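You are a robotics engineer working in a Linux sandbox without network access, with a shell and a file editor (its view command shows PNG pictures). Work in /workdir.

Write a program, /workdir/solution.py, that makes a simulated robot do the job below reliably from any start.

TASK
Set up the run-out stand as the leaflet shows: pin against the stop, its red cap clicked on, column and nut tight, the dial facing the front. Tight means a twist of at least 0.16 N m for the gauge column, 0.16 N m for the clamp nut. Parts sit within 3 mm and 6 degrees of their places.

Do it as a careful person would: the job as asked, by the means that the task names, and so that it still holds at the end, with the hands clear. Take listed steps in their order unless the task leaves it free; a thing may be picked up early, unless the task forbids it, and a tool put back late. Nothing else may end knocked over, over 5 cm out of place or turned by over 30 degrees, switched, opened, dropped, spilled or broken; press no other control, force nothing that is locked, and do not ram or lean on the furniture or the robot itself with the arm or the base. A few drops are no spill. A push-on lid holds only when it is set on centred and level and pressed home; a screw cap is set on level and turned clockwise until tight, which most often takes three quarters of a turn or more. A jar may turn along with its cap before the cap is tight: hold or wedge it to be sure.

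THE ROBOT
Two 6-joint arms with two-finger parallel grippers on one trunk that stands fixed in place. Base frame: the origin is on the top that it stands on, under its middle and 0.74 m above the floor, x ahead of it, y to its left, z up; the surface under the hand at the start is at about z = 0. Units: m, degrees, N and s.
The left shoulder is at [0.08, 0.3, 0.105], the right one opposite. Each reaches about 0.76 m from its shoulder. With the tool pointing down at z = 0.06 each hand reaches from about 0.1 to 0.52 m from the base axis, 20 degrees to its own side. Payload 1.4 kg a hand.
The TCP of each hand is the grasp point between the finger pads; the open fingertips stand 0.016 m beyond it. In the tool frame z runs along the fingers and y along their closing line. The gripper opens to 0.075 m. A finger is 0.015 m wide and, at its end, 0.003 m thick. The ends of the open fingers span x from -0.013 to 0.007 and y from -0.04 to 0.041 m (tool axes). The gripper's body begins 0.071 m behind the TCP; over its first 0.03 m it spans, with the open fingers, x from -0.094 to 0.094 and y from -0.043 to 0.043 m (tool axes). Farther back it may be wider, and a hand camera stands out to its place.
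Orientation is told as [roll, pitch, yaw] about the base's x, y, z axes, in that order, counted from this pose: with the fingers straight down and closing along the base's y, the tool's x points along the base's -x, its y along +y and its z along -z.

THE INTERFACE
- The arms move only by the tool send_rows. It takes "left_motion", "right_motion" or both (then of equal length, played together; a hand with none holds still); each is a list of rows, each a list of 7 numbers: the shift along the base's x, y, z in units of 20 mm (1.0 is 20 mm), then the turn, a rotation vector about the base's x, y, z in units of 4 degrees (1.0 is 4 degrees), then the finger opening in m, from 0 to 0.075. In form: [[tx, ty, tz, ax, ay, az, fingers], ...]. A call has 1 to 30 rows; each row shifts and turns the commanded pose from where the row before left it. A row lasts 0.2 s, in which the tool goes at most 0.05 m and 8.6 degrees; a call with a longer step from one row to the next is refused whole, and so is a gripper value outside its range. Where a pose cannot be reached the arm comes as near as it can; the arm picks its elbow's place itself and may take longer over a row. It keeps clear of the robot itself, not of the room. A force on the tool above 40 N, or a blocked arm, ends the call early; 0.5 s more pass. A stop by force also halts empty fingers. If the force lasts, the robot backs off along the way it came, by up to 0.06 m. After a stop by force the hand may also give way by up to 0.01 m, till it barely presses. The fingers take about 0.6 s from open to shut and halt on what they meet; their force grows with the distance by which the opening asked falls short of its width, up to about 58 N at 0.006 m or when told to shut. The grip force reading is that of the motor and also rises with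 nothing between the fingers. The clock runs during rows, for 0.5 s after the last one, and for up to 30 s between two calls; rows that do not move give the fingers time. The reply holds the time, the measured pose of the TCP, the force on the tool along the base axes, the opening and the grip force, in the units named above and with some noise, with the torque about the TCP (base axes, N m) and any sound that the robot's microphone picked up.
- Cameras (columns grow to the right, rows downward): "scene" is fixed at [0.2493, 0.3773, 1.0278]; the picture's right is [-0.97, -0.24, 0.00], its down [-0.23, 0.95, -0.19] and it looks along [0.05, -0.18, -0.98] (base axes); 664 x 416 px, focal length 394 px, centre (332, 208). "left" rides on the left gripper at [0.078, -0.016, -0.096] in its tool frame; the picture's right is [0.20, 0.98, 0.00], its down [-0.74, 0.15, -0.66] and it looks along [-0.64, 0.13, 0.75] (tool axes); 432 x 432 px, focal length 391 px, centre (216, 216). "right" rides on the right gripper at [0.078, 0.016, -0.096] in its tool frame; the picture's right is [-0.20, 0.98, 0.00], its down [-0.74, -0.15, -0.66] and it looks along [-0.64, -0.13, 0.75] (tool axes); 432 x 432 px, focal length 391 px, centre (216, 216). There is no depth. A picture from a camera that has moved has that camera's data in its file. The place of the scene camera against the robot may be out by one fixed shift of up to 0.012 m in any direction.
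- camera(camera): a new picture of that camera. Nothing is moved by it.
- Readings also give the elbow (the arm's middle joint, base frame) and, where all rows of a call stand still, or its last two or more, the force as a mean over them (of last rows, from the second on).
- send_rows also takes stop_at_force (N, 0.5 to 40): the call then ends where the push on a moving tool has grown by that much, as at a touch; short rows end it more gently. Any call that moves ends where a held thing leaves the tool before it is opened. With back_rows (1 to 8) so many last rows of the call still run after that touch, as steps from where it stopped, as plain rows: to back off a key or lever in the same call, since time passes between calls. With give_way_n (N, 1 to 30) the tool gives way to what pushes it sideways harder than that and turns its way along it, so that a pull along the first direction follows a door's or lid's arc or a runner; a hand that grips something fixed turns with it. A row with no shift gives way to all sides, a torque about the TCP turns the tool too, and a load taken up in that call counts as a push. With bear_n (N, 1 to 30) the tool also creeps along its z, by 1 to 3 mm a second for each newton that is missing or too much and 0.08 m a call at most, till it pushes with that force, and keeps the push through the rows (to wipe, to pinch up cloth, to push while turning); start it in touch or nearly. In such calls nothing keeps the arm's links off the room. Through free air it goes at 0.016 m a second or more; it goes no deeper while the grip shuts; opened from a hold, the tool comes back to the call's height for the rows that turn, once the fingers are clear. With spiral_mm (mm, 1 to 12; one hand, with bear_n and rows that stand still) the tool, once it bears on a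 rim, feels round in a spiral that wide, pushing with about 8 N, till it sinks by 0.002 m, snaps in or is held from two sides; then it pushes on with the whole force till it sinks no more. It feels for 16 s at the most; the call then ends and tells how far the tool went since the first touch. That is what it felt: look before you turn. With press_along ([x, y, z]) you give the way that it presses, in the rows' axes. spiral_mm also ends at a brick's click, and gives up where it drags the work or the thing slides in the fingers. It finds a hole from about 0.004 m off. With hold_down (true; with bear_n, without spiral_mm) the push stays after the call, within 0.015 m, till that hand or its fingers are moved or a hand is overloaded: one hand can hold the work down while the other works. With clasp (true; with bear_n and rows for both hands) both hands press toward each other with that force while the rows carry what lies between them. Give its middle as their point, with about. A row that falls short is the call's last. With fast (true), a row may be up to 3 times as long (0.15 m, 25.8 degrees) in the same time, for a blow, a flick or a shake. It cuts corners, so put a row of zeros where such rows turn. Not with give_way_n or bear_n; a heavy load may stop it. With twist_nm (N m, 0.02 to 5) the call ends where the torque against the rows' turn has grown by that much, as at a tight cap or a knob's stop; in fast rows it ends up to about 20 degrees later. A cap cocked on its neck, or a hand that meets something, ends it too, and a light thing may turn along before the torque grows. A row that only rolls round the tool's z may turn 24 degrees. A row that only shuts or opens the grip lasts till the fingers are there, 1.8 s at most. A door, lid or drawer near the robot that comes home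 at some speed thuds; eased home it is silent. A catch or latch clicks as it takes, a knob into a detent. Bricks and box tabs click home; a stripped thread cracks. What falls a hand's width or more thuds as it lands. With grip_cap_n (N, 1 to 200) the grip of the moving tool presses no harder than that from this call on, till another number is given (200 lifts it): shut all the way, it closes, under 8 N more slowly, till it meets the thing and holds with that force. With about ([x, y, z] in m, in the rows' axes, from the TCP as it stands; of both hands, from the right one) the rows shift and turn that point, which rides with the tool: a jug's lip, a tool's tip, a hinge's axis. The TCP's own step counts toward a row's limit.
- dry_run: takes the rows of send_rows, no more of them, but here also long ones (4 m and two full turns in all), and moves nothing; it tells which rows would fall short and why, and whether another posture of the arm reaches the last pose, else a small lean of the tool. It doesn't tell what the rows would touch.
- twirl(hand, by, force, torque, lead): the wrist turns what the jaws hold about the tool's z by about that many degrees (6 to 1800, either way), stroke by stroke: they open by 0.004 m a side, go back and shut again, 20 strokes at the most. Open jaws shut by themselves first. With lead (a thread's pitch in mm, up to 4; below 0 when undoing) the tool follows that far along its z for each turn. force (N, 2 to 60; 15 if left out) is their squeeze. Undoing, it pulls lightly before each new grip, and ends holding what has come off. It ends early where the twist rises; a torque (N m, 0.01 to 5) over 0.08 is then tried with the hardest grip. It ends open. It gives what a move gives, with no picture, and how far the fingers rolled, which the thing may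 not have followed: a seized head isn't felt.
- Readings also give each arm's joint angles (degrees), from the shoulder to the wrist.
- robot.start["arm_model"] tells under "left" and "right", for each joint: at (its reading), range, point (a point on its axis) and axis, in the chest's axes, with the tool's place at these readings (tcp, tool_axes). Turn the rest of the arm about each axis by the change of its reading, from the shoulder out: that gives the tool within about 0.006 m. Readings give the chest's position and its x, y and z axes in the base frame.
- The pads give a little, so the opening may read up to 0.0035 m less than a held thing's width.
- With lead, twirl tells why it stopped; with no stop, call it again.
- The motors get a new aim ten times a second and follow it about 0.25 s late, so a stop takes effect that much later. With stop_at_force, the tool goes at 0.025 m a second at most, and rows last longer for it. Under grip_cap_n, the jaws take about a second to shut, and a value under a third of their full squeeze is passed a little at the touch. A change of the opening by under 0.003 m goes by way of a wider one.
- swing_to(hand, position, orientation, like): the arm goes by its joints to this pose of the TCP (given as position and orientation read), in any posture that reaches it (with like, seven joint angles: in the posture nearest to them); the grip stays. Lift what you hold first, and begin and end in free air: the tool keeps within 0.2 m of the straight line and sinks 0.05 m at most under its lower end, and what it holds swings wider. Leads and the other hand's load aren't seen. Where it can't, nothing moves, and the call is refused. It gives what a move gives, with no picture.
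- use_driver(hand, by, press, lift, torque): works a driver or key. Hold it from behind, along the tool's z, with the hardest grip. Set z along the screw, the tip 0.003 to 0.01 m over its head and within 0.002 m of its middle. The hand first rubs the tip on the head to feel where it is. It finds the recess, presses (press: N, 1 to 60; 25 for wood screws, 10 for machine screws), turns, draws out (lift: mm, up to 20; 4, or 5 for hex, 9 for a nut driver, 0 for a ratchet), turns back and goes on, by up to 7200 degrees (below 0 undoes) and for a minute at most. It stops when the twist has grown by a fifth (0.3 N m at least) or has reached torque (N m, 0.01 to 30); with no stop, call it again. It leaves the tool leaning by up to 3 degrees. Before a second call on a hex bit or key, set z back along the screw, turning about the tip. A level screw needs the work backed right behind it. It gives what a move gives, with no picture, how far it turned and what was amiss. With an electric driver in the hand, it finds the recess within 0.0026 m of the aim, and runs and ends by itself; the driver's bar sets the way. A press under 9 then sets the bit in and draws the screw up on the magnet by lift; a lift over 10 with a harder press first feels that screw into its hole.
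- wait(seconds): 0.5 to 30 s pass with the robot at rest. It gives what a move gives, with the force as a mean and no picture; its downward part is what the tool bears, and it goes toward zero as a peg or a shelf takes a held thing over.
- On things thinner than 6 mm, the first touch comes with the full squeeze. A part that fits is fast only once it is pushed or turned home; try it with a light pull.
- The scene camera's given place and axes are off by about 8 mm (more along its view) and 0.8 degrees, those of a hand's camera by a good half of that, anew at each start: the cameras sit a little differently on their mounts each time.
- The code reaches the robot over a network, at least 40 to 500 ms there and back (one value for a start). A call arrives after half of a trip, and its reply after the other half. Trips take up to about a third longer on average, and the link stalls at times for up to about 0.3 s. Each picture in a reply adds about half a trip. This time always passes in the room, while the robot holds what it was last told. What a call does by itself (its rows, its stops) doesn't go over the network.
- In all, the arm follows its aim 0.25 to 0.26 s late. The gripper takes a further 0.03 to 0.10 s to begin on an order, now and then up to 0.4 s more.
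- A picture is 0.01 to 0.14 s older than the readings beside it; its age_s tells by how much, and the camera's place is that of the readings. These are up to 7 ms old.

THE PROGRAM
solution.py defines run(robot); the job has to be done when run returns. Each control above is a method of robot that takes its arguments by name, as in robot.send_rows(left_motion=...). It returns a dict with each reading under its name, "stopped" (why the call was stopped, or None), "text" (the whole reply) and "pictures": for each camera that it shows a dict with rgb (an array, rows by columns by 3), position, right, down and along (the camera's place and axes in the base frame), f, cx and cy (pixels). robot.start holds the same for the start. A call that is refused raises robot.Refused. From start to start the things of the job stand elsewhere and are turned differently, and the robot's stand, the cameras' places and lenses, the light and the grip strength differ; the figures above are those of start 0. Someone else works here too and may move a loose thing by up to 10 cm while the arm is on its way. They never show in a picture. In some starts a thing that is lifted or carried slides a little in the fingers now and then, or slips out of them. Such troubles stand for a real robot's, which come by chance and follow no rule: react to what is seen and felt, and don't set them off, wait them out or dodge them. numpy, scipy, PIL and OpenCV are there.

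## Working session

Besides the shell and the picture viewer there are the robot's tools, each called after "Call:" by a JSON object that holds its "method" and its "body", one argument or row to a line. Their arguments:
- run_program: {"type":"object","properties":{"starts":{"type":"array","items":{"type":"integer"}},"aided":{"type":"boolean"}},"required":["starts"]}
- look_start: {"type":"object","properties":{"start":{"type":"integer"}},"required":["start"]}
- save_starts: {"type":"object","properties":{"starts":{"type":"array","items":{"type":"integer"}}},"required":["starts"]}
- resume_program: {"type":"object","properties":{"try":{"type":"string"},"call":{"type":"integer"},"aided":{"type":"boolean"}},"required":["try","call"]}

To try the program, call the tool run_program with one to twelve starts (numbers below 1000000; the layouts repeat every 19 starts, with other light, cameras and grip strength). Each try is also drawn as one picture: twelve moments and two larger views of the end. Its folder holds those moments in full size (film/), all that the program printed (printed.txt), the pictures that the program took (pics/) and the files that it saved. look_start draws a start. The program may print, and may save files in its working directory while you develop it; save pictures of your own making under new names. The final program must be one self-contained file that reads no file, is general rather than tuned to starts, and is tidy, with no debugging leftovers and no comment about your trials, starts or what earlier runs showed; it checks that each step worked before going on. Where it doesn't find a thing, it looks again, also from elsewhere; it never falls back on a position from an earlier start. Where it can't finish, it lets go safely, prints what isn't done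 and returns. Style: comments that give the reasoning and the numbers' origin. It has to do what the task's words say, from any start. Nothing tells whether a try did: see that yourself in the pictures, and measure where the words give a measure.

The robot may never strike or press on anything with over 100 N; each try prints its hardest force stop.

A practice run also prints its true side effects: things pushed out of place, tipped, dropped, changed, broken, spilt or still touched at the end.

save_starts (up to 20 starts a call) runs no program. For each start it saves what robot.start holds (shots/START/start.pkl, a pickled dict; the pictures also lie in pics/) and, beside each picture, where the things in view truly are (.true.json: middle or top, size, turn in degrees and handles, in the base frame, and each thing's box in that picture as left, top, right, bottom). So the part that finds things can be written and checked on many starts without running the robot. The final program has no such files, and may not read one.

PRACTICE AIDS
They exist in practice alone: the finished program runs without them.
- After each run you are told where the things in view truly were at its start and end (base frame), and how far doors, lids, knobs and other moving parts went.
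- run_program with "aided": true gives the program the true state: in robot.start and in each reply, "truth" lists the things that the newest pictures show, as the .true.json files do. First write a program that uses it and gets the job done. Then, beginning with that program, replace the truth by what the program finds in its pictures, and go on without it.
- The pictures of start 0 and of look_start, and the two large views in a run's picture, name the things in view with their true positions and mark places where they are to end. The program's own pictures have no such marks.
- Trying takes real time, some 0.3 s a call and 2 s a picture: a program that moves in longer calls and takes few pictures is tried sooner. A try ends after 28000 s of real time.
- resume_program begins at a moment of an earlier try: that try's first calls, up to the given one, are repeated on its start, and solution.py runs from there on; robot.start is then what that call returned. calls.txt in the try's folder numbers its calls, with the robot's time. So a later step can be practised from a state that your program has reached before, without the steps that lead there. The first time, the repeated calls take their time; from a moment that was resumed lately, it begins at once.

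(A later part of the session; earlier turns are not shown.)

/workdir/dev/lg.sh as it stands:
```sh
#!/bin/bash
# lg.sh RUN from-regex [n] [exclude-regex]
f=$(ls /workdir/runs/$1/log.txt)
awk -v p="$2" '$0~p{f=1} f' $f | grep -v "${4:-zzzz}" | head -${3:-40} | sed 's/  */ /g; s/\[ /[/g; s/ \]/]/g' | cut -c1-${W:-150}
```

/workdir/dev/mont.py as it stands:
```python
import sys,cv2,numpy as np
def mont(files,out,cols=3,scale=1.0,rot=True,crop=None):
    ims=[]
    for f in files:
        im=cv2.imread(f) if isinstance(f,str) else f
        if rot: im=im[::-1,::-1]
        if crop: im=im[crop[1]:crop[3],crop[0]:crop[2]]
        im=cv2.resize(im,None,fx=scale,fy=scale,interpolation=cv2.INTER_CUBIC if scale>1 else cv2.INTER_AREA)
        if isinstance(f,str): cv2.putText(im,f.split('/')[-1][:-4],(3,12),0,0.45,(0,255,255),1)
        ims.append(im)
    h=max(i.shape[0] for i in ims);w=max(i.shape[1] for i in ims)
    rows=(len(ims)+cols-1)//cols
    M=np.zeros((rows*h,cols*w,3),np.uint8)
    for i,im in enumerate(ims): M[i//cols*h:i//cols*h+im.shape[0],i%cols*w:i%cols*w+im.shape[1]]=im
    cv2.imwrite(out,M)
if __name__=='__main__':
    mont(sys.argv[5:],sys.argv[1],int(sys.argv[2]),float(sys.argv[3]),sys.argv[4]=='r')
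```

Call:
{"method": "run_program", "body": {
  "starts": [1,4,5,9,11,12,13,14,15,16],
  "aided": true
}}

```text
start 1: the program ran to its end; ended at 1217 s after 806 calls; force stops 0; side effects: none; picture: runs/024_start1/film.png
truly, at the start (base frame, m): stand base middle [0.304, 0.226, 0.016], turned -132.0 degrees; vee block middle [0.438, 0.302, 0.02], turned -143.0 degrees; vee block middle [0.29, 0.451, 0.02], turned -84.0 degrees; end stop middle [0.417, 0.392, 0.031], turned -128.0 degrees; stepped test pin middle [0.523, 0.309, 0.083], turned -135.0 degrees; guide rod middle [0.561, 0.347, 0.065], turned -135.0 degrees; height sleeve middle [0.241, -0.025, 0.025], turned -153.0 degrees; gauge arm middle [0.031, 0.122, 0.008], turned 100.0 degrees; dial gauge middle [0.611, 0.396, 0.061], turned -123.0 degrees; turning cap middle [0.116, 0.044, 0.009], turned -108.0 degrees; gauge column middle [0.311, 0.04, 0.045], turned -113.0 degrees; clamp nut middle [0.164, 0.109, 0.01], turned -122.0 degrees; marker pen middle [0.262, -0.346, 0.009], turned -165.0 degrees; leaflet middle [0.509, -0.039, 0.133], turned -130.0 degrees
truly, at the end (base frame, m): stand base middle [0.304, 0.226, 0.016], turned -132.0 degrees; vee block middle [0.31, 0.282, 0.043], turned -132.0 degrees; vee block middle [0.249, 0.215, 0.043], turned -133.0 degrees; end stop middle [0.336, 0.311, 0.042], turned -132.0 degrees; stepped test pin middle [0.281, 0.25, 0.059], turned -43.0 degrees; gauge arm middle [0.309, 0.222, 0.097], turned -133.0 degrees; dial gauge middle [0.279, 0.248, 0.12], turned -133.0 degrees; turning cap middle [0.232, 0.197, 0.059], turned -43.0 degrees; clamp nut middle [0.337, 0.196, 0.116], turned -171.0 degrees; marker pen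 middle [0.262, -0.346, 0.009], turned -165.0 degrees; worn wheel middle [-0.12, -0.474, 0.007], turned -135.0 degrees; gauge holder middle [0.567, 0.352, 0.023], turned -135.0 degrees; leaflet middle [0.509, -0.039, 0.133], turned -130.0 degrees
vee block: the vee block is not where it was
The stand is set up.

start 4: the program ran to its end; ended at 1226 s after 839 calls; force stops 0; side effects: none; picture: runs/024_start4/film.png
truly, at the start (base frame, m): stand base middle [0.321, 0.165, 0.016], turned -128.0 degrees; vee block middle [0.281, 0.332, 0.02], turned -121.0 degrees; vee block middle [0.391, 0.454, 0.02], turned -89.0 degrees; end stop middle [0.327, 0.469, 0.031], turned -139.0 degrees; stepped test pin middle [0.489, 0.29, 0.083], turned -128.0 degrees; guide rod middle [0.522, 0.333, 0.065], turned -128.0 degrees; height sleeve middle [0.249, -0.042, 0.025], turned -105.0 degrees; gauge arm middle [0.1, 0.095, 0.008], turned 161.0 degrees; dial gauge middle [0.564, 0.389, 0.061], turned -116.0 degrees; turning cap middle [0.137, -0.024, 0.009], turned -145.0 degrees; gauge column middle [0.347, -0.008, 0.045], turned -114.0 degrees; clamp nut middle [0.22, 0.041, 0.01], turned -124.0 degrees; marker pen middle [0.262, -0.346, 0.009], turned -165.0 degrees; leaflet middle [0.583, 0.031, 0.133], turned -133.0 degrees; gauge holder middle [0.526, 0.34, 0.023], turned -128.0 degrees
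truly, at the end (base frame, m): stand base middle [0.321, 0.165, 0.016], turned -128.0 degrees; vee block middle [0.323, 0.222, 0.043], turned -128.0 degrees; vee block middle [0.267, 0.151, 0.043], turned -128.0 degrees; end stop middle [0.347, 0.253, 0.042], turned 142.0 degrees; stepped test pin middle [0.296, 0.188, 0.059], turned 142.0 degrees; guide rod middle [0.328, 0.16, 0.058], turned 177.0 degrees; height sleeve middle [0.356, 0.138, 0.065], turned -69.0 degrees; gauge arm middle [0.327, 0.162, 0.097], turned -129.0 degrees; dial gauge middle [0.295, 0.188, 0.12], turned -129.0 degrees; turning cap middle [0.252, 0.131, 0.059], turned 142.0 degrees; gauge column middle [0.356, 0.138, 0.068], turned -48.0 degrees; clamp nut middle [0.356, 0.138, 0.116], turned -98.0 degrees; marker pen middle [0.262, -0.346, 0.009], turned -165.0 degrees; worn wheel middle [-0.12, -0.474, 0.007], turned -135.0 degrees; gauge holder middle [0.526, 0.34, 0.023], turned -128.0 degrees
dial gauge: the dial gauge does not sit right
dial gauge: the dial gauge does not sit right
dial gauge: the dial gauge does not sit right
The stand is set up.

start 5: the program ran to its end; ended at 1612 s after 931 calls; force stops 0; side effects: none; picture: runs/024_start5/film.png
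truly, at the start (base frame, m): stand base middle [0.29, 0.202, 0.016], turned -147.0 degrees; vee block middle [0.287, 0.384, 0.02], turned -120.0 degrees; vee block middle [0.462, 0.384, 0.02], turned -15.0 degrees; end stop middle [0.528, 0.363, 0.031], turned -129.0 degrees; stepped test pin middle [0.522, 0.225, 0.083], turned -144.0 degrees; guide rod middle [0.566, 0.257, 0.065], turned -144.0 degrees; height sleeve middle [0.312, -0.07, 0.025], turned -104.0 degrees; gauge arm middle [0.09, 0.109, 0.008], turned 121.0 degrees; dial gauge middle [0.622, 0.298, 0.061], turned -132.0 degrees; turning cap middle [0.171, -0.033, 0.009], turned -168.0 degrees; gauge column middle [0.287, -0.019, 0.045], turned -143.0 degrees; clamp nut middle [0.191, 0.064, 0.01], turned -167.0 degrees; marker pen middle [0.262, -0.346, 0.009], turned -165.0 degrees; gauge holder middle [0.572, 0.262, 0.023], turned -144.0 degrees; leaflet middle [0.58, 0.002, 0.133], turned -137.0 degrees
truly, at the end (base frame, m): stand base middle [0.29, 0.201, 0.016], turned -147.0 degrees; vee block middle [0.309, 0.254, 0.043], turned 33.0 degrees; vee block middle [0.234, 0.205, 0.043], turned 33.0 degrees; end stop middle [0.343, 0.276, 0.042], turned -147.0 degrees; stepped test pin middle [0.274, 0.231, 0.059], turned -57.0 degrees; guide rod middle [0.294, 0.194, 0.058], turned 178.0 degrees; height sleeve middle [0.314, 0.164, 0.065], turned -81.0 degrees; gauge arm middle [0.293, 0.196, 0.097], turned -145.0 degrees; dial gauge middle [0.27, 0.23, 0.12], turned -149.0 degrees; turning cap middle [0.214, 0.192, 0.059], turned 123.0 degrees; gauge column middle [0.314, 0.165, 0.068], turned -152.0 degrees; clamp nut middle [0.314, 0.165, 0.116], turned -170.0 degrees; marker pen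 middle [0.262, -0.346, 0.009], turned -165.0 degrees; worn wheel middle [-0.12, -0.474, 0.007], turned -135.0 degrees; gauge holder middle [0.572, 0.262, 0.023], turned -144.0 degrees
vee block: the part has slipped out of the fingers
red cap: no grip on the red cap is within reach
red cap: the red cap is not where it was
dial gauge: the dial gauge does not sit right
dial gauge: the dial gauge does not sit right
The stand is set up.

start 9: the program ran to its end; ended at 279 s after 132 calls; force stops 0; side effects: none; picture: runs/024_start9/film.png
truly, at the start (base frame, m): stand base middle [0.3, 0.216, 0.016], turned -126.0 degrees; vee block middle [0.23, 0.381, 0.02], turned -141.0 degrees; vee block middle [0.388, 0.418, 0.02], turned -69.0 degrees; end stop middle [0.426, 0.537, 0.031], turned -125.0 degrees; stepped test pin middle [0.492, 0.25, 0.083], turned -132.0 degrees; guide rod middle [0.528, 0.29, 0.065], turned -132.0 degrees; height sleeve middle [0.193, -0.042, 0.025], turned -126.0 degrees; gauge arm middle [0.084, 0.164, 0.008], turned 143.0 degrees; dial gauge middle [0.575, 0.342, 0.061], turned -120.0 degrees; turning cap middle [0.166, 0.017, 0.009], turned -125.0 degrees; gauge column middle [0.243, 0.037, 0.045], turned -155.0 degrees; clamp nut middle [0.149, 0.091, 0.01], turned -144.0 degrees; marker pen middle [0.262, -0.346, 0.009], turned -165.0 degrees; leaflet middle [0.497, 0.012, 0.133], turned -127.0 degrees
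truly, at the end (base frame, m): stand base middle [0.3, 0.216, 0.016], turned -126.0 degrees; vee block middle [0.23, 0.381, 0.02], turned -141.0 degrees; vee block middle [0.388, 0.418, 0.02], turned -69.0 degrees; end stop middle [0.426, 0.537, 0.031], turned -125.0 degrees; stepped test pin middle [0.492, 0.25, 0.083], turned -132.0 degrees; guide rod middle [0.528, 0.29, 0.065], turned -132.0 degrees; height sleeve middle [0.193, -0.042, 0.025], turned -126.0 degrees; gauge arm middle [0.084, 0.164, 0.008], turned 143.0 degrees; dial gauge middle [0.575, 0.342, 0.061], turned -120.0 degrees; turning cap middle [0.166, 0.017, 0.009], turned -125.0 degrees; gauge column middle [0.243, 0.037, 0.045], turned -155.0 degrees; marker pen middle [0.262, -0.346, 0.009], turned -165.0 degrees; leaflet middle [0.497, 0.012, 0.133], turned -127.0 degrees; worn wheel middle [-0.12, -0.474, 0.007], turned -135.0 degrees; gauge holder middle [0.533, 0.296, 0.023], turned -132.0 degrees
no base plate is to be seen within reach
Not fitted: vee block, vee block, end stop, test pin, red cap, gauge column, height sleeve, guide rod, gauge arm, clamp nut, dial gauge

start 11: the program ran to its end; ended at 1525 s after 848 calls; force stops 0; side effects: ro pin on the floor; picture: runs/024_start11/film.png
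truly, at the start (base frame, m): stand base middle [0.302, 0.205, 0.016], turned -110.0 degrees; vee block middle [0.314, 0.42, 0.02], turned -139.0 degrees; vee block middle [0.418, 0.432, 0.02], turned -23.0 degrees; end stop middle [0.475, 0.488, 0.031], turned -103.0 degrees; stepped test pin middle [0.476, 0.343, 0.083], turned -145.0 degrees; guide rod middle [0.52, 0.374, 0.065], turned -145.0 degrees; height sleeve middle [0.122, -0.049, 0.025], turned -128.0 degrees; gauge arm middle [0.081, 0.135, 0.008], turned 167.0 degrees; dial gauge middle [0.577, 0.414, 0.061], turned -133.0 degrees; turning cap middle [0.114, 0.038, 0.009], turned -119.0 degrees; gauge column middle [0.246, -0.015, 0.045], turned -120.0 degrees; clamp nut middle [0.19, 0.062, 0.01], turned -116.0 degrees; leaflet middle [0.496, -0.014, 0.133], turned -147.0 degrees; gauge holder middle [0.526, 0.379, 0.023], turned -145.0 degrees
truly, at the end (base frame, m): stand base middle [0.302, 0.205, 0.016], turned -110.0 degrees; vee block middle [0.294, 0.278, 0.036], turned -72.0 degrees; vee block middle [0.266, 0.206, 0.036], turned -111.0 degrees; end stop middle [0.345, 0.335, 0.008], turned -32.0 degrees; stepped test pin middle [-0.2, 0.741, -0.734], turned 17.0 degrees; guide rod middle [0.52, 0.374, 0.065], turned -145.0 degrees; height sleeve middle [0.122, -0.049, 0.025], turned -128.0 degrees; gauge arm middle [0.081, 0.135, 0.008], turned 167.0 degrees; dial gauge middle [0.577, 0.414, 0.061], turned -133.0 degrees; turning cap middle [0.477, 0.345, 0.055], turned -50.0 degrees; gauge column middle [0.246, -0.015, 0.045], turned -120.0 degrees; marker pen middle [0.262, -0.346, 0.009], turned -165.0 degrees; gauge holder middle [0.526, 0.379, 0.023], turned -145.0 degrees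; worn wheel middle [-0.12, -0.474, 0.007], turned -135.0 degrees; leaflet middle [0.496, -0.014, 0.133], turned -147.0 degrees
red cap: the red cap is not where it was
red cap: the red cap is not where it was
red cap: the base plate is not where it was
red cap: the base plate is not where it was
red cap: the base plate is not where it was
red cap: the base plate is not where it was
red cap: the part has slipped out of the fingers
red cap: the base plate is not where it was
red cap: the arm cannot bring the red cap to its place
gave up on the red cap
Not fitted: red cap, gauge column, height sleeve, guide rod, gauge arm, clamp nut, dial gauge

start 12: the program ran to its end; ended at 1344 s after 753 calls; force stops 0; side effects: none; picture: runs/024_start12/film.png
truly, at the start (base frame, m): stand base middle [0.293, 0.118, 0.016], turned -130.0 degrees; vee block middle [0.398, 0.305, 0.02], turned -116.0 degrees; vee block middle [0.327, 0.379, 0.02], turned -32.0 degrees; end stop middle [0.391, 0.446, 0.031], turned -140.0 degrees; stepped test pin middle [0.525, 0.191, 0.083], turned -99.0 degrees; guide rod middle [0.533, 0.245, 0.065], turned -99.0 degrees; height sleeve middle [0.154, 0.024, 0.025], turned -132.0 degrees; gauge arm middle [0.108, 0.181, 0.008], turned 170.0 degrees; dial gauge middle [0.544, 0.314, 0.061], turned -87.0 degrees; turning cap middle [0.101, 0.006, 0.009], turned -125.0 degrees; gauge column middle [0.331, -0.04, 0.045], turned -134.0 degrees; clamp nut middle [0.231, -0.06, 0.01], turned -162.0 degrees; gauge holder middle [0.535, 0.253, 0.023], turned -99.0 degrees; marker pen middle [0.262, -0.417, 0.009], turned -165.0 degrees; leaflet middle [0.575, 0.001, 0.133], turned -132.0 degrees
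truly, at the end (base frame, m): stand base middle [0.293, 0.118, 0.016], turned -130.0 degrees; vee block middle [0.296, 0.174, 0.043], turned -130.0 degrees; vee block middle [0.238, 0.105, 0.043], turned -130.0 degrees; end stop middle [0.353, 0.234, 0.02], turned 137.0 degrees; stepped test pin middle [0.279, 0.155, 0.059], turned 140.0 degrees; guide rod middle [0.533, 0.245, 0.065], turned -99.0 degrees; gauge arm middle [0.108, 0.181, 0.008], turned 170.0 degrees; dial gauge middle [0.544, 0.314, 0.061], turned -87.0 degrees; turning cap middle [0.303, 0.474, 0.009], turned -43.0 degrees; gauge column middle [0.331, -0.04, 0.045], turned -134.0 degrees; clamp nut middle [0.231, -0.06, 0.01], turned -162.0 degrees; marker pen middle [0.262, -0.417, 0.009], turned -165.0 degrees; gauge holder middle [0.535, 0.253, 0.023], turned -99.0 degrees
red cap: the red cap does not sit right
red cap: the red cap is not where it was
red cap: the red cap is not where it was
red cap: the red cap is not where it was
red cap: the part has slipped out of the fingers
red cap: the red cap is not where it was
red cap: the part has slipped out of the fingers
red cap: the red cap is not where it was
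red cap: the red cap is not where it was
gave up on the red cap
Not fitted: red cap, gauge column, height sleeve, guide rod, gauge arm, clamp nut, dial gauge

start 13: the program ran to its end; ended at 1268 s after 775 calls; force stops 0; side effects: none; picture: runs/024_start13/film.png
truly, at the start (base frame, m): stand base middle [0.302, 0.18, 0.016], turned -126.0 degrees; vee block middle [0.365, 0.348, 0.02], turned -141.0 degrees; vee block middle [0.286, 0.393, 0.02], turned -17.0 degrees; end stop middle [0.451, 0.468, 0.031], turned -108.0 degrees; stepped test pin middle [0.437, 0.3, 0.083], turned -169.0 degrees; height sleeve middle [0.304, -0.001, 0.025], turned -110.0 degrees; gauge arm middle [0.115, 0.167, 0.008], turned 136.0 degrees; dial gauge middle [0.558, 0.324, 0.061], turned -157.0 degrees; turning cap middle [0.198, 0.064, 0.009], turned -150.0 degrees; gauge column middle [0.366, 0.063, 0.045], turned -138.0 degrees; clamp nut middle [0.132, 0.108, 0.01], turned -132.0 degrees; gauge holder middle [0.497, 0.312, 0.023], turned -169.0 degrees; marker pen middle [0.262, -0.346, 0.009], turned -165.0 degrees; leaflet middle [0.604, 0.055, 0.133], turned -134.0 degrees
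truly, at the end (base frame, m): stand base middle [0.302, 0.18, 0.016], turned -126.0 degrees; vee block middle [0.302, 0.236, 0.043], turned -126.0 degrees; vee block middle [0.249, 0.164, 0.043], turned 54.0 degrees; end stop middle [0.325, 0.268, 0.042], turned -126.0 degrees; stepped test pin middle [0.276, 0.201, 0.059], turned 144.0 degrees; guide rod middle [0.309, 0.175, 0.058], turned 140.0 degrees; height sleeve middle [0.338, 0.154, 0.065], turned -82.0 degrees; gauge arm middle [0.308, 0.177, 0.097], turned -127.0 degrees; dial gauge middle [0.276, 0.2, 0.12], turned -125.0 degrees; turning cap middle [0.234, 0.143, 0.059], turned 144.0 degrees; gauge column middle [0.338, 0.154, 0.068], turned -81.0 degrees; clamp nut middle [0.338, 0.154, 0.116], turned -131.0 degrees; marker pen middle [0.262, -0.346, 0.009], turned -165.0 degrees; gauge holder middle [0.497, 0.312, 0.023], turned -169.0 degrees
The stand is set up.

start 14: the program ran to its end; ended at 1322 s after 908 calls; force stops 0; side effects: none; picture: runs/024_start14/film.png
truly, at the start (base frame, m): stand base middle [0.358, -0.204, 0.016], turned -34.0 degrees; vee block middle [0.26, -0.072, 0.02], turned -40.0 degrees; vee block middle [0.168, -0.08, 0.02], turned 75.0 degrees; end stop middle [0.03, -0.104, 0.031], turned -36.0 degrees; stepped test pin middle [0.228, 0.005, 0.083], turned -51.0 degrees; guide rod middle [0.194, 0.047, 0.065], turned -51.0 degrees; height sleeve middle [0.579, -0.399, 0.025], turned -70.0 degrees; gauge arm middle [0.352, -0.438, 0.008], turned -138.0 degrees; dial gauge middle [0.15, 0.102, 0.061], turned -39.0 degrees; turning cap middle [0.411, -0.392, 0.009], turned -64.0 degrees; gauge column middle [0.537, -0.259, 0.045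], turned -60.0 degrees; clamp nut middle [0.467, -0.351, 0.01], turned -52.0 degrees; gauge holder middle [0.189, 0.053, 0.023], turned -51.0 degrees; leaflet middle [0.632, -0.048, 0.133], turned -59.0 degrees
truly, at the end (base frame, m): stand base middle [0.358, -0.204, 0.016], turned -34.0 degrees; vee block middle [0.302, -0.207, 0.043], turned -34.0 degrees; vee block middle [0.377, -0.257, 0.043], turned -34.0 degrees; end stop middle [0.268, -0.184, 0.042], turned -124.0 degrees; stepped test pin middle [0.337, -0.23, 0.059], turned -124.0 degrees; guide rod middle [0.363, -0.197, 0.058], turned -67.0 degrees; height sleeve middle [0.383, -0.167, 0.065], turned -27.0 degrees; gauge arm middle [0.362, -0.198, 0.097], turned -34.0 degrees; dial gauge middle [0.339, -0.232, 0.12], turned -33.0 degrees; turning cap middle [0.396, -0.27, 0.059], turned 56.0 degrees; gauge column middle [0.383, -0.167, 0.068], turned 19.0 degrees; clamp nut middle [0.383, -0.167, 0.116], turned -66.0 degrees; gauge holder middle [0.189, 0.053, 0.023], turned -51.0 degrees
dial gauge: the dial gauge does not sit right
dial gauge: the dial gauge does not sit right
The stand is set up.

start 15: the program ran to its end; ended at 1377 s after 958 calls; force stops 0; side effects: none; picture: runs/024_start15/film.png
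truly, at the start (base frame, m): stand base middle [0.365, -0.149, 0.016], turned -48.0 degrees; vee block middle [0.213, -0.229, 0.02], turned -9.0 degrees; vee block middle [0.163, -0.124, 0.02], turned 76.0 degrees; end stop middle [0.049, -0.094, 0.031], turned -35.0 degrees; stepped test pin middle [0.232, 0.002, 0.083], turned -45.0 degrees; guide rod middle [0.194, 0.04, 0.065], turned -45.0 degrees; height sleeve middle [0.63, -0.307, 0.025], turned -66.0 degrees; gauge arm middle [0.438, -0.457, 0.008], turned -172.0 degrees; dial gauge middle [0.144, 0.09, 0.061], turned -33.0 degrees; turning cap middle [0.411, -0.339, 0.009], turned -65.0 degrees; gauge column middle [0.522, -0.219, 0.045], turned -48.0 degrees; clamp nut middle [0.466, -0.309, 0.01], turned -33.0 degrees; gauge holder middle [0.188, 0.046, 0.023], turned -45.0 degrees; leaflet middle [0.547, -0.034, 0.133], turned -45.0 degrees
truly, at the end (base frame, m): stand base middle [0.365, -0.149, 0.016], turned -48.0 degrees; vee block middle [0.31, -0.138, 0.043], turned -48.0 degrees; vee block middle [0.371, -0.204, 0.043], turned -48.0 degrees; end stop middle [0.283, -0.108, 0.042], turned -138.0 degrees; stepped test pin middle [0.339, -0.17, 0.059], turned -138.0 degrees; guide rod middle [0.372, -0.143, 0.058], turned -61.0 degrees; height sleeve middle [0.398, -0.119, 0.065], turned -39.0 degrees; gauge arm middle [0.37, -0.144, 0.097], turned -48.0 degrees; dial gauge middle [0.34, -0.172, 0.12], turned -48.0 degrees; turning cap middle [0.387, -0.223, 0.059], turned -138.0 degrees; gauge column middle [0.398, -0.119, 0.068], turned -19.0 degrees; clamp nut middle [0.398, -0.119, 0.116], turned -92.0 degrees; gauge holder middle [0.188, 0.046, 0.023], turned -45.0 degrees; insulating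 tape middle [0.057, 0.594, 0.01], turned -45.0 degrees; leaflet middle [0.547, -0.034, 0.133], turned -45.0 degrees
dial gauge: the dial gauge does not sit right
The stand is set up.

start 16: the program ran to its end; ended at 1536 s after 1059 calls; force stops 0; side effects: none; picture: runs/024_start16/film.png
truly, at the start (base frame, m): stand base middle [0.286, 0.222, 0.016], turned -134.0 degrees; vee block middle [0.352, 0.374, 0.02], turned -126.0 degrees; vee block middle [0.435, 0.372, 0.02], turned -36.0 degrees; end stop middle [0.453, 0.544, 0.031], turned -116.0 degrees; stepped test pin middle [0.473, 0.279, 0.083], turned -150.0 degrees; guide rod middle [0.52, 0.306, 0.065], turned -150.0 degrees; height sleeve middle [0.117, -0.033, 0.025], turned -138.0 degrees; gauge arm middle [0.075, 0.14, 0.008], turned 140.0 degrees; dial gauge middle [0.581, 0.341, 0.061], turned -138.0 degrees; turning cap middle [0.145, 0.044, 0.009], turned -137.0 degrees; gauge column middle [0.299, -0.023, 0.045], turned -152.0 degrees; clamp nut middle [0.249, 0.019, 0.01], turned -138.0 degrees; gauge holder middle [0.527, 0.31, 0.023], turned -150.0 degrees; marker pen middle [0.262, -0.346, 0.009], turned -165.0 degrees; leaflet middle [0.552, 0.026, 0.133], turned -133.0 degrees
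truly, at the end (base frame, m): stand base middle [0.286, 0.222, 0.016], turned -134.0 degrees; vee block middle [0.293, 0.278, 0.043], turned -134.0 degrees; vee block middle [0.231, 0.214, 0.043], turned -134.0 degrees; end stop middle [0.321, 0.307, 0.042], turned -134.0 degrees; stepped test pin middle [0.263, 0.248, 0.059], turned -44.0 degrees; guide rod middle [0.292, 0.216, 0.058], turned 167.0 degrees; gauge arm middle [0.291, 0.218, 0.097], turned -135.0 degrees; dial gauge middle [0.262, 0.247, 0.12], turned -132.0 degrees; turning cap middle [0.214, 0.196, 0.059], turned 136.0 degrees; gauge column middle [0.318, 0.192, 0.068], turned -63.0 degrees; marker pen middle [0.262, -0.346, 0.009], turned -165.0 degrees; gauge holder middle [0.527, 0.31, 0.023], turned -151.0 degrees; worn wheel middle [-0.12, -0.474, 0.007], turned -135.0 degrees; leaflet middle [0.552, 0.026, 0.133], turned -133.0 degrees
test pin: the test pin does not sit right
test pin: the test pin is not where it was
The stand is set up.
```

```bash
cd /workdir; grep -h "END" runs/024_start*/log.txt | cut -c1-200; W=170 dev/lg.sh 024_start9 '.' 40
```

```text
[2340] END [] t=1217 vee 0.8, vee 0.4, stop 0.8, pin 0.4, cap 0.9, column 1.1, sleeve 0.7, rod 0.4, arm 0.7/-1/2, nut 0.3, dial 0.6/-1/2
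[2922] END ['red cap', 'gauge column', 'height sleeve', 'guide rod', 'gauge arm', 'clamp nut', 'dial gauge'] t=1525 vee 21.8, vee 34.4
[2201] END ['red cap', 'gauge column', 'height sleeve', 'guide rod', 'gauge arm', 'clamp nut', 'dial gauge'] t=1343 vee 0.5, vee 0.5, pin 17.1
[2335] END [] t=1267 vee 0.7, vee 1.1, stop 0.7, pin 0.6, cap 0.8, column 1.1, sleeve 0.7, rod 0.1, arm 1.2/-1/2, nut 0.3, dial 1.3/1/1
[2418] END [] t=1322 vee 0.6, vee 0.5, stop 0.7, pin 0.7, cap 0.7, column 1.1, sleeve 0.7, rod 0.3, arm 0.9/0/2, nut 0.3, dial 0.3/1/1
[2518] END [] t=1377 vee 0.4, vee 1.2, stop 0.3, pin 0.5, cap 0.7, column 1.1, sleeve 0.7, rod 0.8, arm 0.9/0/2, nut 0.3, dial 0.5/0/1
[2835] END [] t=1535 vee 0.5, vee 1.3, stop 0.5, pin 1.2, cap 0.5, column 1.4, sleeve 1.1, rod 0.1, arm 0.8/-1/2, nut 0.9, dial 1.6/2/1
[2317] END [] t=1226 vee 1.1, vee 1.0, stop 0.4, pin 0.6, cap 0.2, column 1.2, sleeve 0.8, rod 0.4, arm 1.4/-1/2, nut 0.5, dial 2.3/-1/1
[2833] END [] t=1611 vee 0.8, vee 0.6, stop 0.6, pin 0.8, cap 0.6, column 1.7, sleeve 0.8, rod 0.6, arm 0.9/2/2, nut 1.4, dial 1.8/-2/3
[ 760] END ['vee block', 'vee block', 'end stop', 'test pin', 'red cap', 'gauge column', 'height sleeve', 'guide rod', 'gauge arm', 'clamp nut', 'dial gauge'] t=279 
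[11] scene leaflet 0.63
[22] scene base plate 0.71
[22] arm left [0.29 0.2 0.] [499.2 -36. 0.] [0. 0. -130.6]
[123] rank base plate 3 10 [0.6, 0.6, 0.54, 0.42] [285.6 210.4 -2.] [-0.8 -0.5 -127.8]
[193] rank base plate 2 11 [0.47, 0.46, 0.4, 0.37] [279.4 210.7 -6.1] [-1.7 -2.4 -132.3]
[193] no route [-96. -5. 74. 99. 0. 0.]
[424] rank base plate 17 11 [0.6] [285.6 210.4 -2.] [-0.8 -0.5 -127.8]
[488] rank base plate 2 9 [0.52, 0.48, 0.47] [282.9 212.6 -8.1] [-1.8 -2.8 -131.8]
[488] arm right [0.29 0.2 0.] [499.2 -36. 0.] [0. 0. -130.6]
[626] rank base plate 3 11 [0.49, 0.48, 0.43, 0.42] [300.1 285.8 14.6] [0.3 1.1 -125.3]
[628] no route [50. 42. 36. 71. -37. 107.]
[628] no route [52. 43. 32. 82. -32. -16.]
[630] no route [64. 40. 31. 82. -4. -76.]
[632] no route [58. 35. 43. 74. -16. -77.]
[633] no route [58. 42. 29. 85. -19. -36.]
[634] no route [54. 28. 62. 58. -26. -36.]
[635] no route [59. 48. 21. 89. -24. -96.]
[636] no route [55. 42. 40. 78. -35. -58.]
[650] no route [119. -5. 74. 99. 0. 0.]
[650] no route [101. -5. 74. 99. 0. 0.]
[651] no route [83. -5. 74. 99. 0. 0.]
[665] no route [-7. -5. 74. 99. 0. 0.]
[721] rank base plate 14 11 [0.56, 0.49] [302.1 279.9 25.8] [-1.8 1.8 -120.7]
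[752] rank base plate 2 11 [] []
[760] END ['vee block', 'vee block', 'end stop', 'test pin', 'red cap', 'gauge column', 'height sleeve', 'guide rod', 'gauge arm', 'clamp nut', 'dial gauge'] t=279 
```

```bash
cd /workdir && W=150 dev/lg.sh 024_start11 'STEP 4' 75 'slide level|tempered|KEYS|sight base'
```

```text
[930] STEP 4 red cap t=376
[935] plan red cap direct inf via 12.7 84
[943] pick red cap [0. 0. 20.] [180. 0. 180.] [-78. 9. 94. 74. -1. -19.]
[944] sight red cap score 0.80 len 111 [-0.78 2.44 -0.49 0.21 0.14 -0.02] 85
[952] gripped 0.0344 60.1 [-0.87 -1.06 -0.34 -0.01 0.07 -0.28]
[955] hold score 0.88 len 90 [1.96 0.28 -3.26 -0.42 -0.23 0.02] SLID tilt 0.5 z 24.8 [(0, 23)] 86
[974] set down [467.7 342.2 45.6] [0. 0. 0.] False cost 9
[975] hold score 0.89 len 90 [-0.16 -0.05 0.08 0.18 -0.17 -0.] tilt 0.3 z 67.2 [(1, 69)] 87
[978] slide level 2.3 short 2.1 [-0.2 0.4 0.] [0.2 0.1 0.1] [0.5 -0.1 0.7]
[979] slide level 0.3 short 0.2 [-0.1 0.3 0.] [0. 0.1 0.1] [-0.4 0.2 -0.5]
[980] slide level -1.7 short -1.6 [-0.1 -0.2 0.] [0. -0.1 -0.1] [-2.8 0.2 2.6]
[981] slide level -3.7 short -1.7 [-0. 0.3 0.] [-0.3 0.1 -0.1] [0.7 -1.3 8.8]
[988] plan red cap direct 4.2
[994] pick red cap [-7.8 0. 15.5] [180. 60. 180.] [19. -10. 127. 6. 29. 18.]
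[995] sight red cap score 0.84 len 51 [0.61 -0.71 -1.69 -1.17 -0.07 -0.01] 88
[1005] gripped 0.0336 60.2 [-0.27 0.22 1.33 0.09 -0.18 0.03]
[1008] hold score 0.80 len 75 [0.29 0.41 -0.5 -0.45 -1.3 0.45] tilt 0.1 z 65.0 [(1, 66)] 89
[1029] hold score 0.92 len 72 [-2.99 -0.16 4.94 0.07 -1.5 -0.01] SLID tilt 89.2 z 50.9 [(90, 56)] 90
[1030] plate score 0.70 len 289 [-0.02 0.03 0.44 0.68 -0.16 -0.21] 91
[1030] tempered [-0.22 -0.07 0.13 0.44 -0.06 -0.08]
[1030] miss [1.19 10.81 9.34 0.28 -1.09 -0.79]
[1037] hold score 0.92 len 73 [0.29 0.2 -0.41 -0.17 -0.04 -0.] tilt 89.5 z 60.1 [(91, 64)] 92
[1037] plate score 0.72 len 372 [0.02 -0.03 0.46 0.61 0.05 -0.24] 93
[1037] tempered [-0.1 -0.08 0.12 0.42 0.05 -0.12]
[1037] miss [0.56 0.13 -0.03 0.4 -0.07 0.25]
[1040] slide level 14.2 short 14.7 [-0. 0. 0.2] [-0. 0. 0.1] [-0.5 1.4 -1.3]
[1041] slide level 12.2 short 12.0 [-0.5 0.2 -0.1] [-0.2 -0.1 0.1] [-0.5 -2.2 0.3]
[1042] slide level 10.2 short 9.8 [-0.8 0.3 -0.8] [-0.1 -0.1 0.1] [-1. -2. -1.1]
[1044] slide level 8.2 short 9.1 [-0.6 0.2 -1.] [0.4 -0. 0.2] [-0.7 -2.4 0.3]
[1047] slide level 6.2 short 8.6 [0.1 -0.1 -1.6] [1.1 0.1 0.2] [-2.8 -3.9 1.1]
[1050] slide push 5 short 8.7 [-0.1 0. -0.2] [0.5 -0. 0.2] [-1.6 -0.5 -0.7]
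[1053] slide push 10 short 7.9 [0.4 -0.1 0.7] [0.6 -0. -0.2] [-1.6 -4.6 -0.7]
[1055] slide push 15 short 7.0 [-0.1 0. 0.3] [0.3 -0. -0.3] [-2.6 -7.4 -0.6]
[1058] slide push 20 short 5.6 [-0.8 0.3 -1.2] [0.2 -0.1 -0.5] [-4.7 -13.4 1.1]
[1061] slide push 20 short 4.9 [-0.3 0.1 -1.3] [0.5 0.1 -0.6] [-6.5 -13.9 1.1]
[1063] slide push 25 short 3.7 [-0.4 0.1 -1.6] [0.5 -0. -0.4] [-9.9 -16.9 2.1]
[1066] slide push 25 short 3.2 [-0.2 0.1 -1.8] [0.6 -0. -0.4] [-9.9 -17.4 1.9]
[1068] slide push 30 short 1.9 [-0.3 0.1 -2.2] [0.6 -0.2 -0.7] [-9.5 -18.9 1.1]
[1070] slide push 30 short 0.7 [-0.3 0.1 -2.4] [0.5 -0.2 -0.7] [-10.9 -19.3 2.]
[1073] slide push 30 short 0.4 [-0.1 0. -2.4] [0.6 -0.2 -0.7] [-10.6 -20.8 2.8]
[1074] hold score 0.92 len 60 [0.18 0.19 -0.35 -0.16 -0.05 0.01] tilt 89.3 z 57.0 [(89, 62)] 94
[1074] insert red cap 0 short 1.2 False
[1081] hold score 0.92 len 73 [0.31 0.17 -0.37 -0.19 0. 0.07] tilt 89.8 z 60.5 [(91, 65)] 95
[1082] plate score 0.67 len 333 [-0.17 0.17 0.45 0.69 -0.01 -0.03] 96
[1082] tempered [-0.21 0.1 0.23 0.48 0.01 0.01]
[1082] miss [2.26 4.97 -0.29 0.11 -0.07 0.41]
[1088] hold score 0.92 len 73 [0.29 0.2 -0.4 -0.17 -0.02 0.] tilt 89.7 z 59.7 [(91, 64)] 97
[1088] plate score 0.67 len 372 [-1.16 0.34 0.93 0.55 0.09 0.14] 98
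[1088] tempered [-1.19 0.39 0.62 0.39 0.07 0.12]
[1088] miss [1.21 0.6 0.87 0.25 -0.07 0.11]
[1095] hold score 0.92 len 73 [0.27 0.19 -0.37 -0.16 -0.03 0.01] tilt 89.7 z 60.2 [(91, 64)] 99
[1095] plate score 0.67 len 372 [-1.24 0.21 0.82 0.54 0.11 0.2] 100
[1095] tempered [-1.18 0.27 0.52 0.38 0.05 0.13]
[1095] miss [0.04 -0.42 0.26 0.26 -0.09 -0.11]
[1101] slide level 13.8 short 12.9 [-0.5 0.2 -0.4] [-0.1 -0. -0.4] [-1.1 -1.6 -1.2]
[1103] slide level 11.8 short 11.9 [-0.1 0. -0.4] [0.2 -0.2 0.] [-1.1 -1.4 -0.1]
[1104] slide level 9.8 short 10.2 [-0.3 0.1 -0.9] [0.2 -0.2 0.2] [0. -1.9 -1.2]
[1105] slide level 7.8 short 9.3 [-0.2 0.1 -1.9] [0.7 -0.1 0.3] [-1.6 -2.1 0.9]
[1108] slide level 5.8 short 8.7 [0.4 -0.1 -1.9] [0.7 -0.1 0.1] [-2.8 -3.2 0.2]
[1110] slide push 5 short 8.8 [0.3 -0.1 -0.5] [0.4 -0.2 0.] [-0.7 -1.9 -1.1]
[1113] slide push 10 short 8.3 [-0. 0. -0.4] [-0. 0. -0.5] [-0.5 -4.5 -0.7]
[1115] slide push 15 short 6.5 [-0.1 0. -1.7] [0.2 0.1 -0.4] [-4.1 -9.7 0.4]
[1118] slide push 15 short 6.1 [-0.1 0. -1.6] [0.6 0.2 -0.2] [-4.3 -7.5 -0.8]
[1120] slide push 20 short 5.2 [0.4 -0.1 -0.9] [0.7 0.2 -0.5] [-5.6 -11.6 -0.6]
[1123] slide push 25 short 4.0 [0.4 -0.1 -1.] [0.3 0. -0.6] [-5.6 -14.2 0.2]
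[1126] slide push 25 short 3.3 [0.1 -0. -1.4] [0.6 0.2 -0.6] [-6.8 -17. 1.2]
[1128] slide push 30 short 1.8 [-0.2 0.1 -1.6] [0.7 0.1 -0.6] [-8.5 -18.1 1.5]
[1131] slide push 30 short 0.1 [-0.4 0.1 -2.1] [0.7 0.1 -0.7] [-9.9 -18.7 1.1]
[1133] slide push 30 short -1.2 [-0. 0. -2.2] [0.9 -0. -0.7] [-11.4 -19. 3.2]
[1135] slide push 30 short -2.5 [0.3 -0.1 -2.4] [1.2 -0. -0.9] [-11. -19.7 2.8]
[1137] slide push 30 short -4.2 [0.4 -0.1 -2.7] [1. -0.1 -0.9] [-9.5 -18.3 3.]
[1139] slide push 30 short -35.3 [-6.3 2.4 20.5] [-9.2 1.1 -0.3] [-0.6 -0.9 0.3]
[1139] insert red cap 1 short -35.3 False
[1144] KEYS {'heard': 'thud, thud, thud'}
[1145] plate score 0.39 len 420 [0.29 0.26 0.36 0.4 -0.46 -0.18] 101
```

```bash
cd /workdir && python dev/mont.py tmp/m.png 3 0.7 6 runs/024_start11/d0{89,92,93,94,99}_*.jpg runs/024_start11/d100*.jpg; W=150 dev/lg.sh 024_start12 'STEP 4' 52 'tempered|sight base'
```

```text
[1098] STEP 4 red cap t=531
[1104] plan red cap direct inf via 14.6 84
[1111] pick red cap [1.6 0. 19.9] [180. -10. 180.] [-70. 4. 102. 69. 10. -100.]
[1113] sight red cap score 0.33 len 108 [-0.38 4.63 0.07 0.15 -0.14 -0.02] 90
[1113] sight red cap score 0.74 len 107 [-0.56 8.54 1.8 -0.44 0.85 -0.13] 91
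[1116] sight red cap score 0.72 len 110 [-0.07 -0.48 0.76 -0.29 0.21 0.04] 92
[1122] gripped 0.0344 55.2 [0.31 -0.7 -0.11 0.36 0.13 0.09]
[1125] hold score 0.82 len 89 [2.25 0.28 -2.23 -0.08 -0.1 0.] SLID tilt 1.0 z 27.4 [(0, 23)] 93
[1156] set down [510.2 192.4 45.7] [0. 0. 0.] False cost 10
[1157] hold score 0.83 len 89 [-0.07 0.05 -0.03 -0. 0.03 0.01] tilt 0.1 z 68.8 [(0, 70)] 94
[1161] slide level 1.5 short 0.2 [-0.6 0.6 0.] [0.1 -0.1 -0.3] [-0.1 -0.7 -0.2]
[1162] slide level -0.5 short -0.8 [0. 0.4 0.] [0.1 -0.1 -0.3] [0. -0.9 5.2]
[1164] slide level -2.5 short -1.2 [-0. 0.7 0.] [-0. 0. -0.3] [-0.2 -3.8 8.4]
[1173] plan red cap direct 4.6
[1180] pick red cap [-7.8 0. 15.5] [180. 60. 180.] [-34. 25. 80. 53. -58. -69.]
[1181] sight red cap score 0.76 len 48 [-0.15 -0.49 0.15 0.19 1.63 0.02] 95
[1188] gripped 0.0343 55.0 [0.01 -1.23 0.09 -0.3 0.13 0.02]
[1192] hold score 0.85 len 85 [0.6 0.17 0.05 0.04 1.63 -0.21] tilt 0.6 z 64.9 [(1, 65)] 96
[1214] hold score 0.76 len 85 [0.78 0.23 0.14 0.02 1.5 -0.22] tilt 89.4 z 59.3 [(91, 56)] 97
[1214] plate score 0.70 len 302 [1.53 1.01 0.52 0.58 -0.62 -0.49] 98
[1214] tempered [1.07 0.82 0.36 0.42 -0.28 -0.24]
[1214] miss [6.63 8.02 2.4 -0.34 -0.08 -0.49]
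[1223] hold score 0.80 len 85 [0.8 0.28 0.12 -0.03 1.48 -0.19] tilt 88.9 z 61.6 [(90, 59)] 99
[1223] plate score 0.74 len 349 [0.21 0.45 0.49 0.4 -0.37 -0.26] 100
[1223] tempered [-0.02 0.38 0.32 0.3 -0.18 -0.14]
[1223] miss [0.9 0.62 0.03 0.37 -0.09 0.2]
[1227] slide level 13.7 short 12.6 [-0.7 0.6 -1.] [-0.3 -0.1 -0.2] [-0.1 -1.1 0.2]
[1228] slide level 11.7 short 11.3 [-0.5 0.4 -1.4] [0.1 -0.1 -0.2] [-0.1 -1.1 -0.4]
[1230] slide level 9.7 short 10.0 [-0.8 0.7 -1.9] [0.3 -0. -0.2] [-0.7 -1.7 -0.2]
[1233] slide level 7.7 short 9.5 [-0.4 0.3 -1.3] [0.6 -0.1 -0.2] [-2.8 -2.9 -1.]
[1236] slide level 5.7 short 9.1 [-0.3 0.2 -1.2] [1. -0.3 -0.1] [-5. -2.8 0.6]
[1239] slide push 5 short 9.2 [-0. 0. -0.8] [0.2 -0.4 -0.1] [-1.6 -0.8 0.9]
[1243] slide push 10 short 8.3 [0.2 -0.1 -0.4] [0.1 -0.5 -0.2] [-3.2 -3.1 0.]
[1246] slide push 15 short 7.1 [-0.4 0.3 -0.5] [-0.1 -0.4 -0.3] [-6.6 -8.8 1.5]
[1249] slide push 15 short 6.4 [-0.8 0.6 -1.5] [-0. -0.3 -0.2] [-9.7 -9.9 2.]
[1253] slide push 20 short 5.1 [-0.1 0.1 -0.6] [0.4 -0.3 -0.6] [-10.8 -10.9 1.6]
[1256] slide push 20 short 4.5 [0. -0. -1.] [0.6 -0.2 -0.6] [-15.1 -11.9 3.4]
[1259] slide push 25 short 3.2 [0.1 -0.1 -1.6] [0.7 -0.3 -0.7] [-16.5 -13.7 3.2]
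[1262] slide push 25 short 2.7 [0.4 -0.3 -1.8] [0.8 -0.4 -0.9] [-17.9 -14.3 3.9]
[1265] slide push 30 short 1.5 [0.4 -0.4 -1.8] [0.9 -0.3 -1.2] [-18.5 -17.6 3.4]
[1267] slide push 30 short 0.8 [0.3 -0.3 -2.2] [1.5 -0.3 -1.4] [-19.2 -18.3 3.7]
[1269] hold score 0.77 len 67 [0.63 0.24 0.25 -0.02 2.05 -0.18] tilt 88.5 z 58.9 [(89, 57)] 101
[1269] insert red cap 0 short 0.6 False
[1277] hold score 0.80 len 85 [0.62 0.22 0.08 0.04 2.31 -0.25] tilt 89.5 z 63.9 [(91, 62)] 102
[1277] plate score 0.71 len 329 [0.67 0.35 0.3 0.49 -0.47 0.1] 103
[1277] tempered [0.45 0.36 0.19 0.36 -0.23 0.08]
[1277] miss [2.28 3.19 -2.5 -0.32 0.13 0.05]
[1286] hold score 0.82 len 83 [0.68 0.31 0.01 -0.03 2.34 -0.21] tilt 89.3 z 61.9 [(91, 59)] 104
[1286] plate score 0.70 len 355 [0.75 0.8 0.57 0.62 -0.39 0.07] 105
[1286] tempered [0.6 0.78 0.44 0.48 -0.21 0.07]
[1286] miss [0.29 -0.49 -0.24 -0.09 0.02 0.32]
[1294] slide level 14.7 short 15.9 [0.5 -0.4 -0.2] [0.1 0.1 0.2] [0.1 -0.4 0.4]
```

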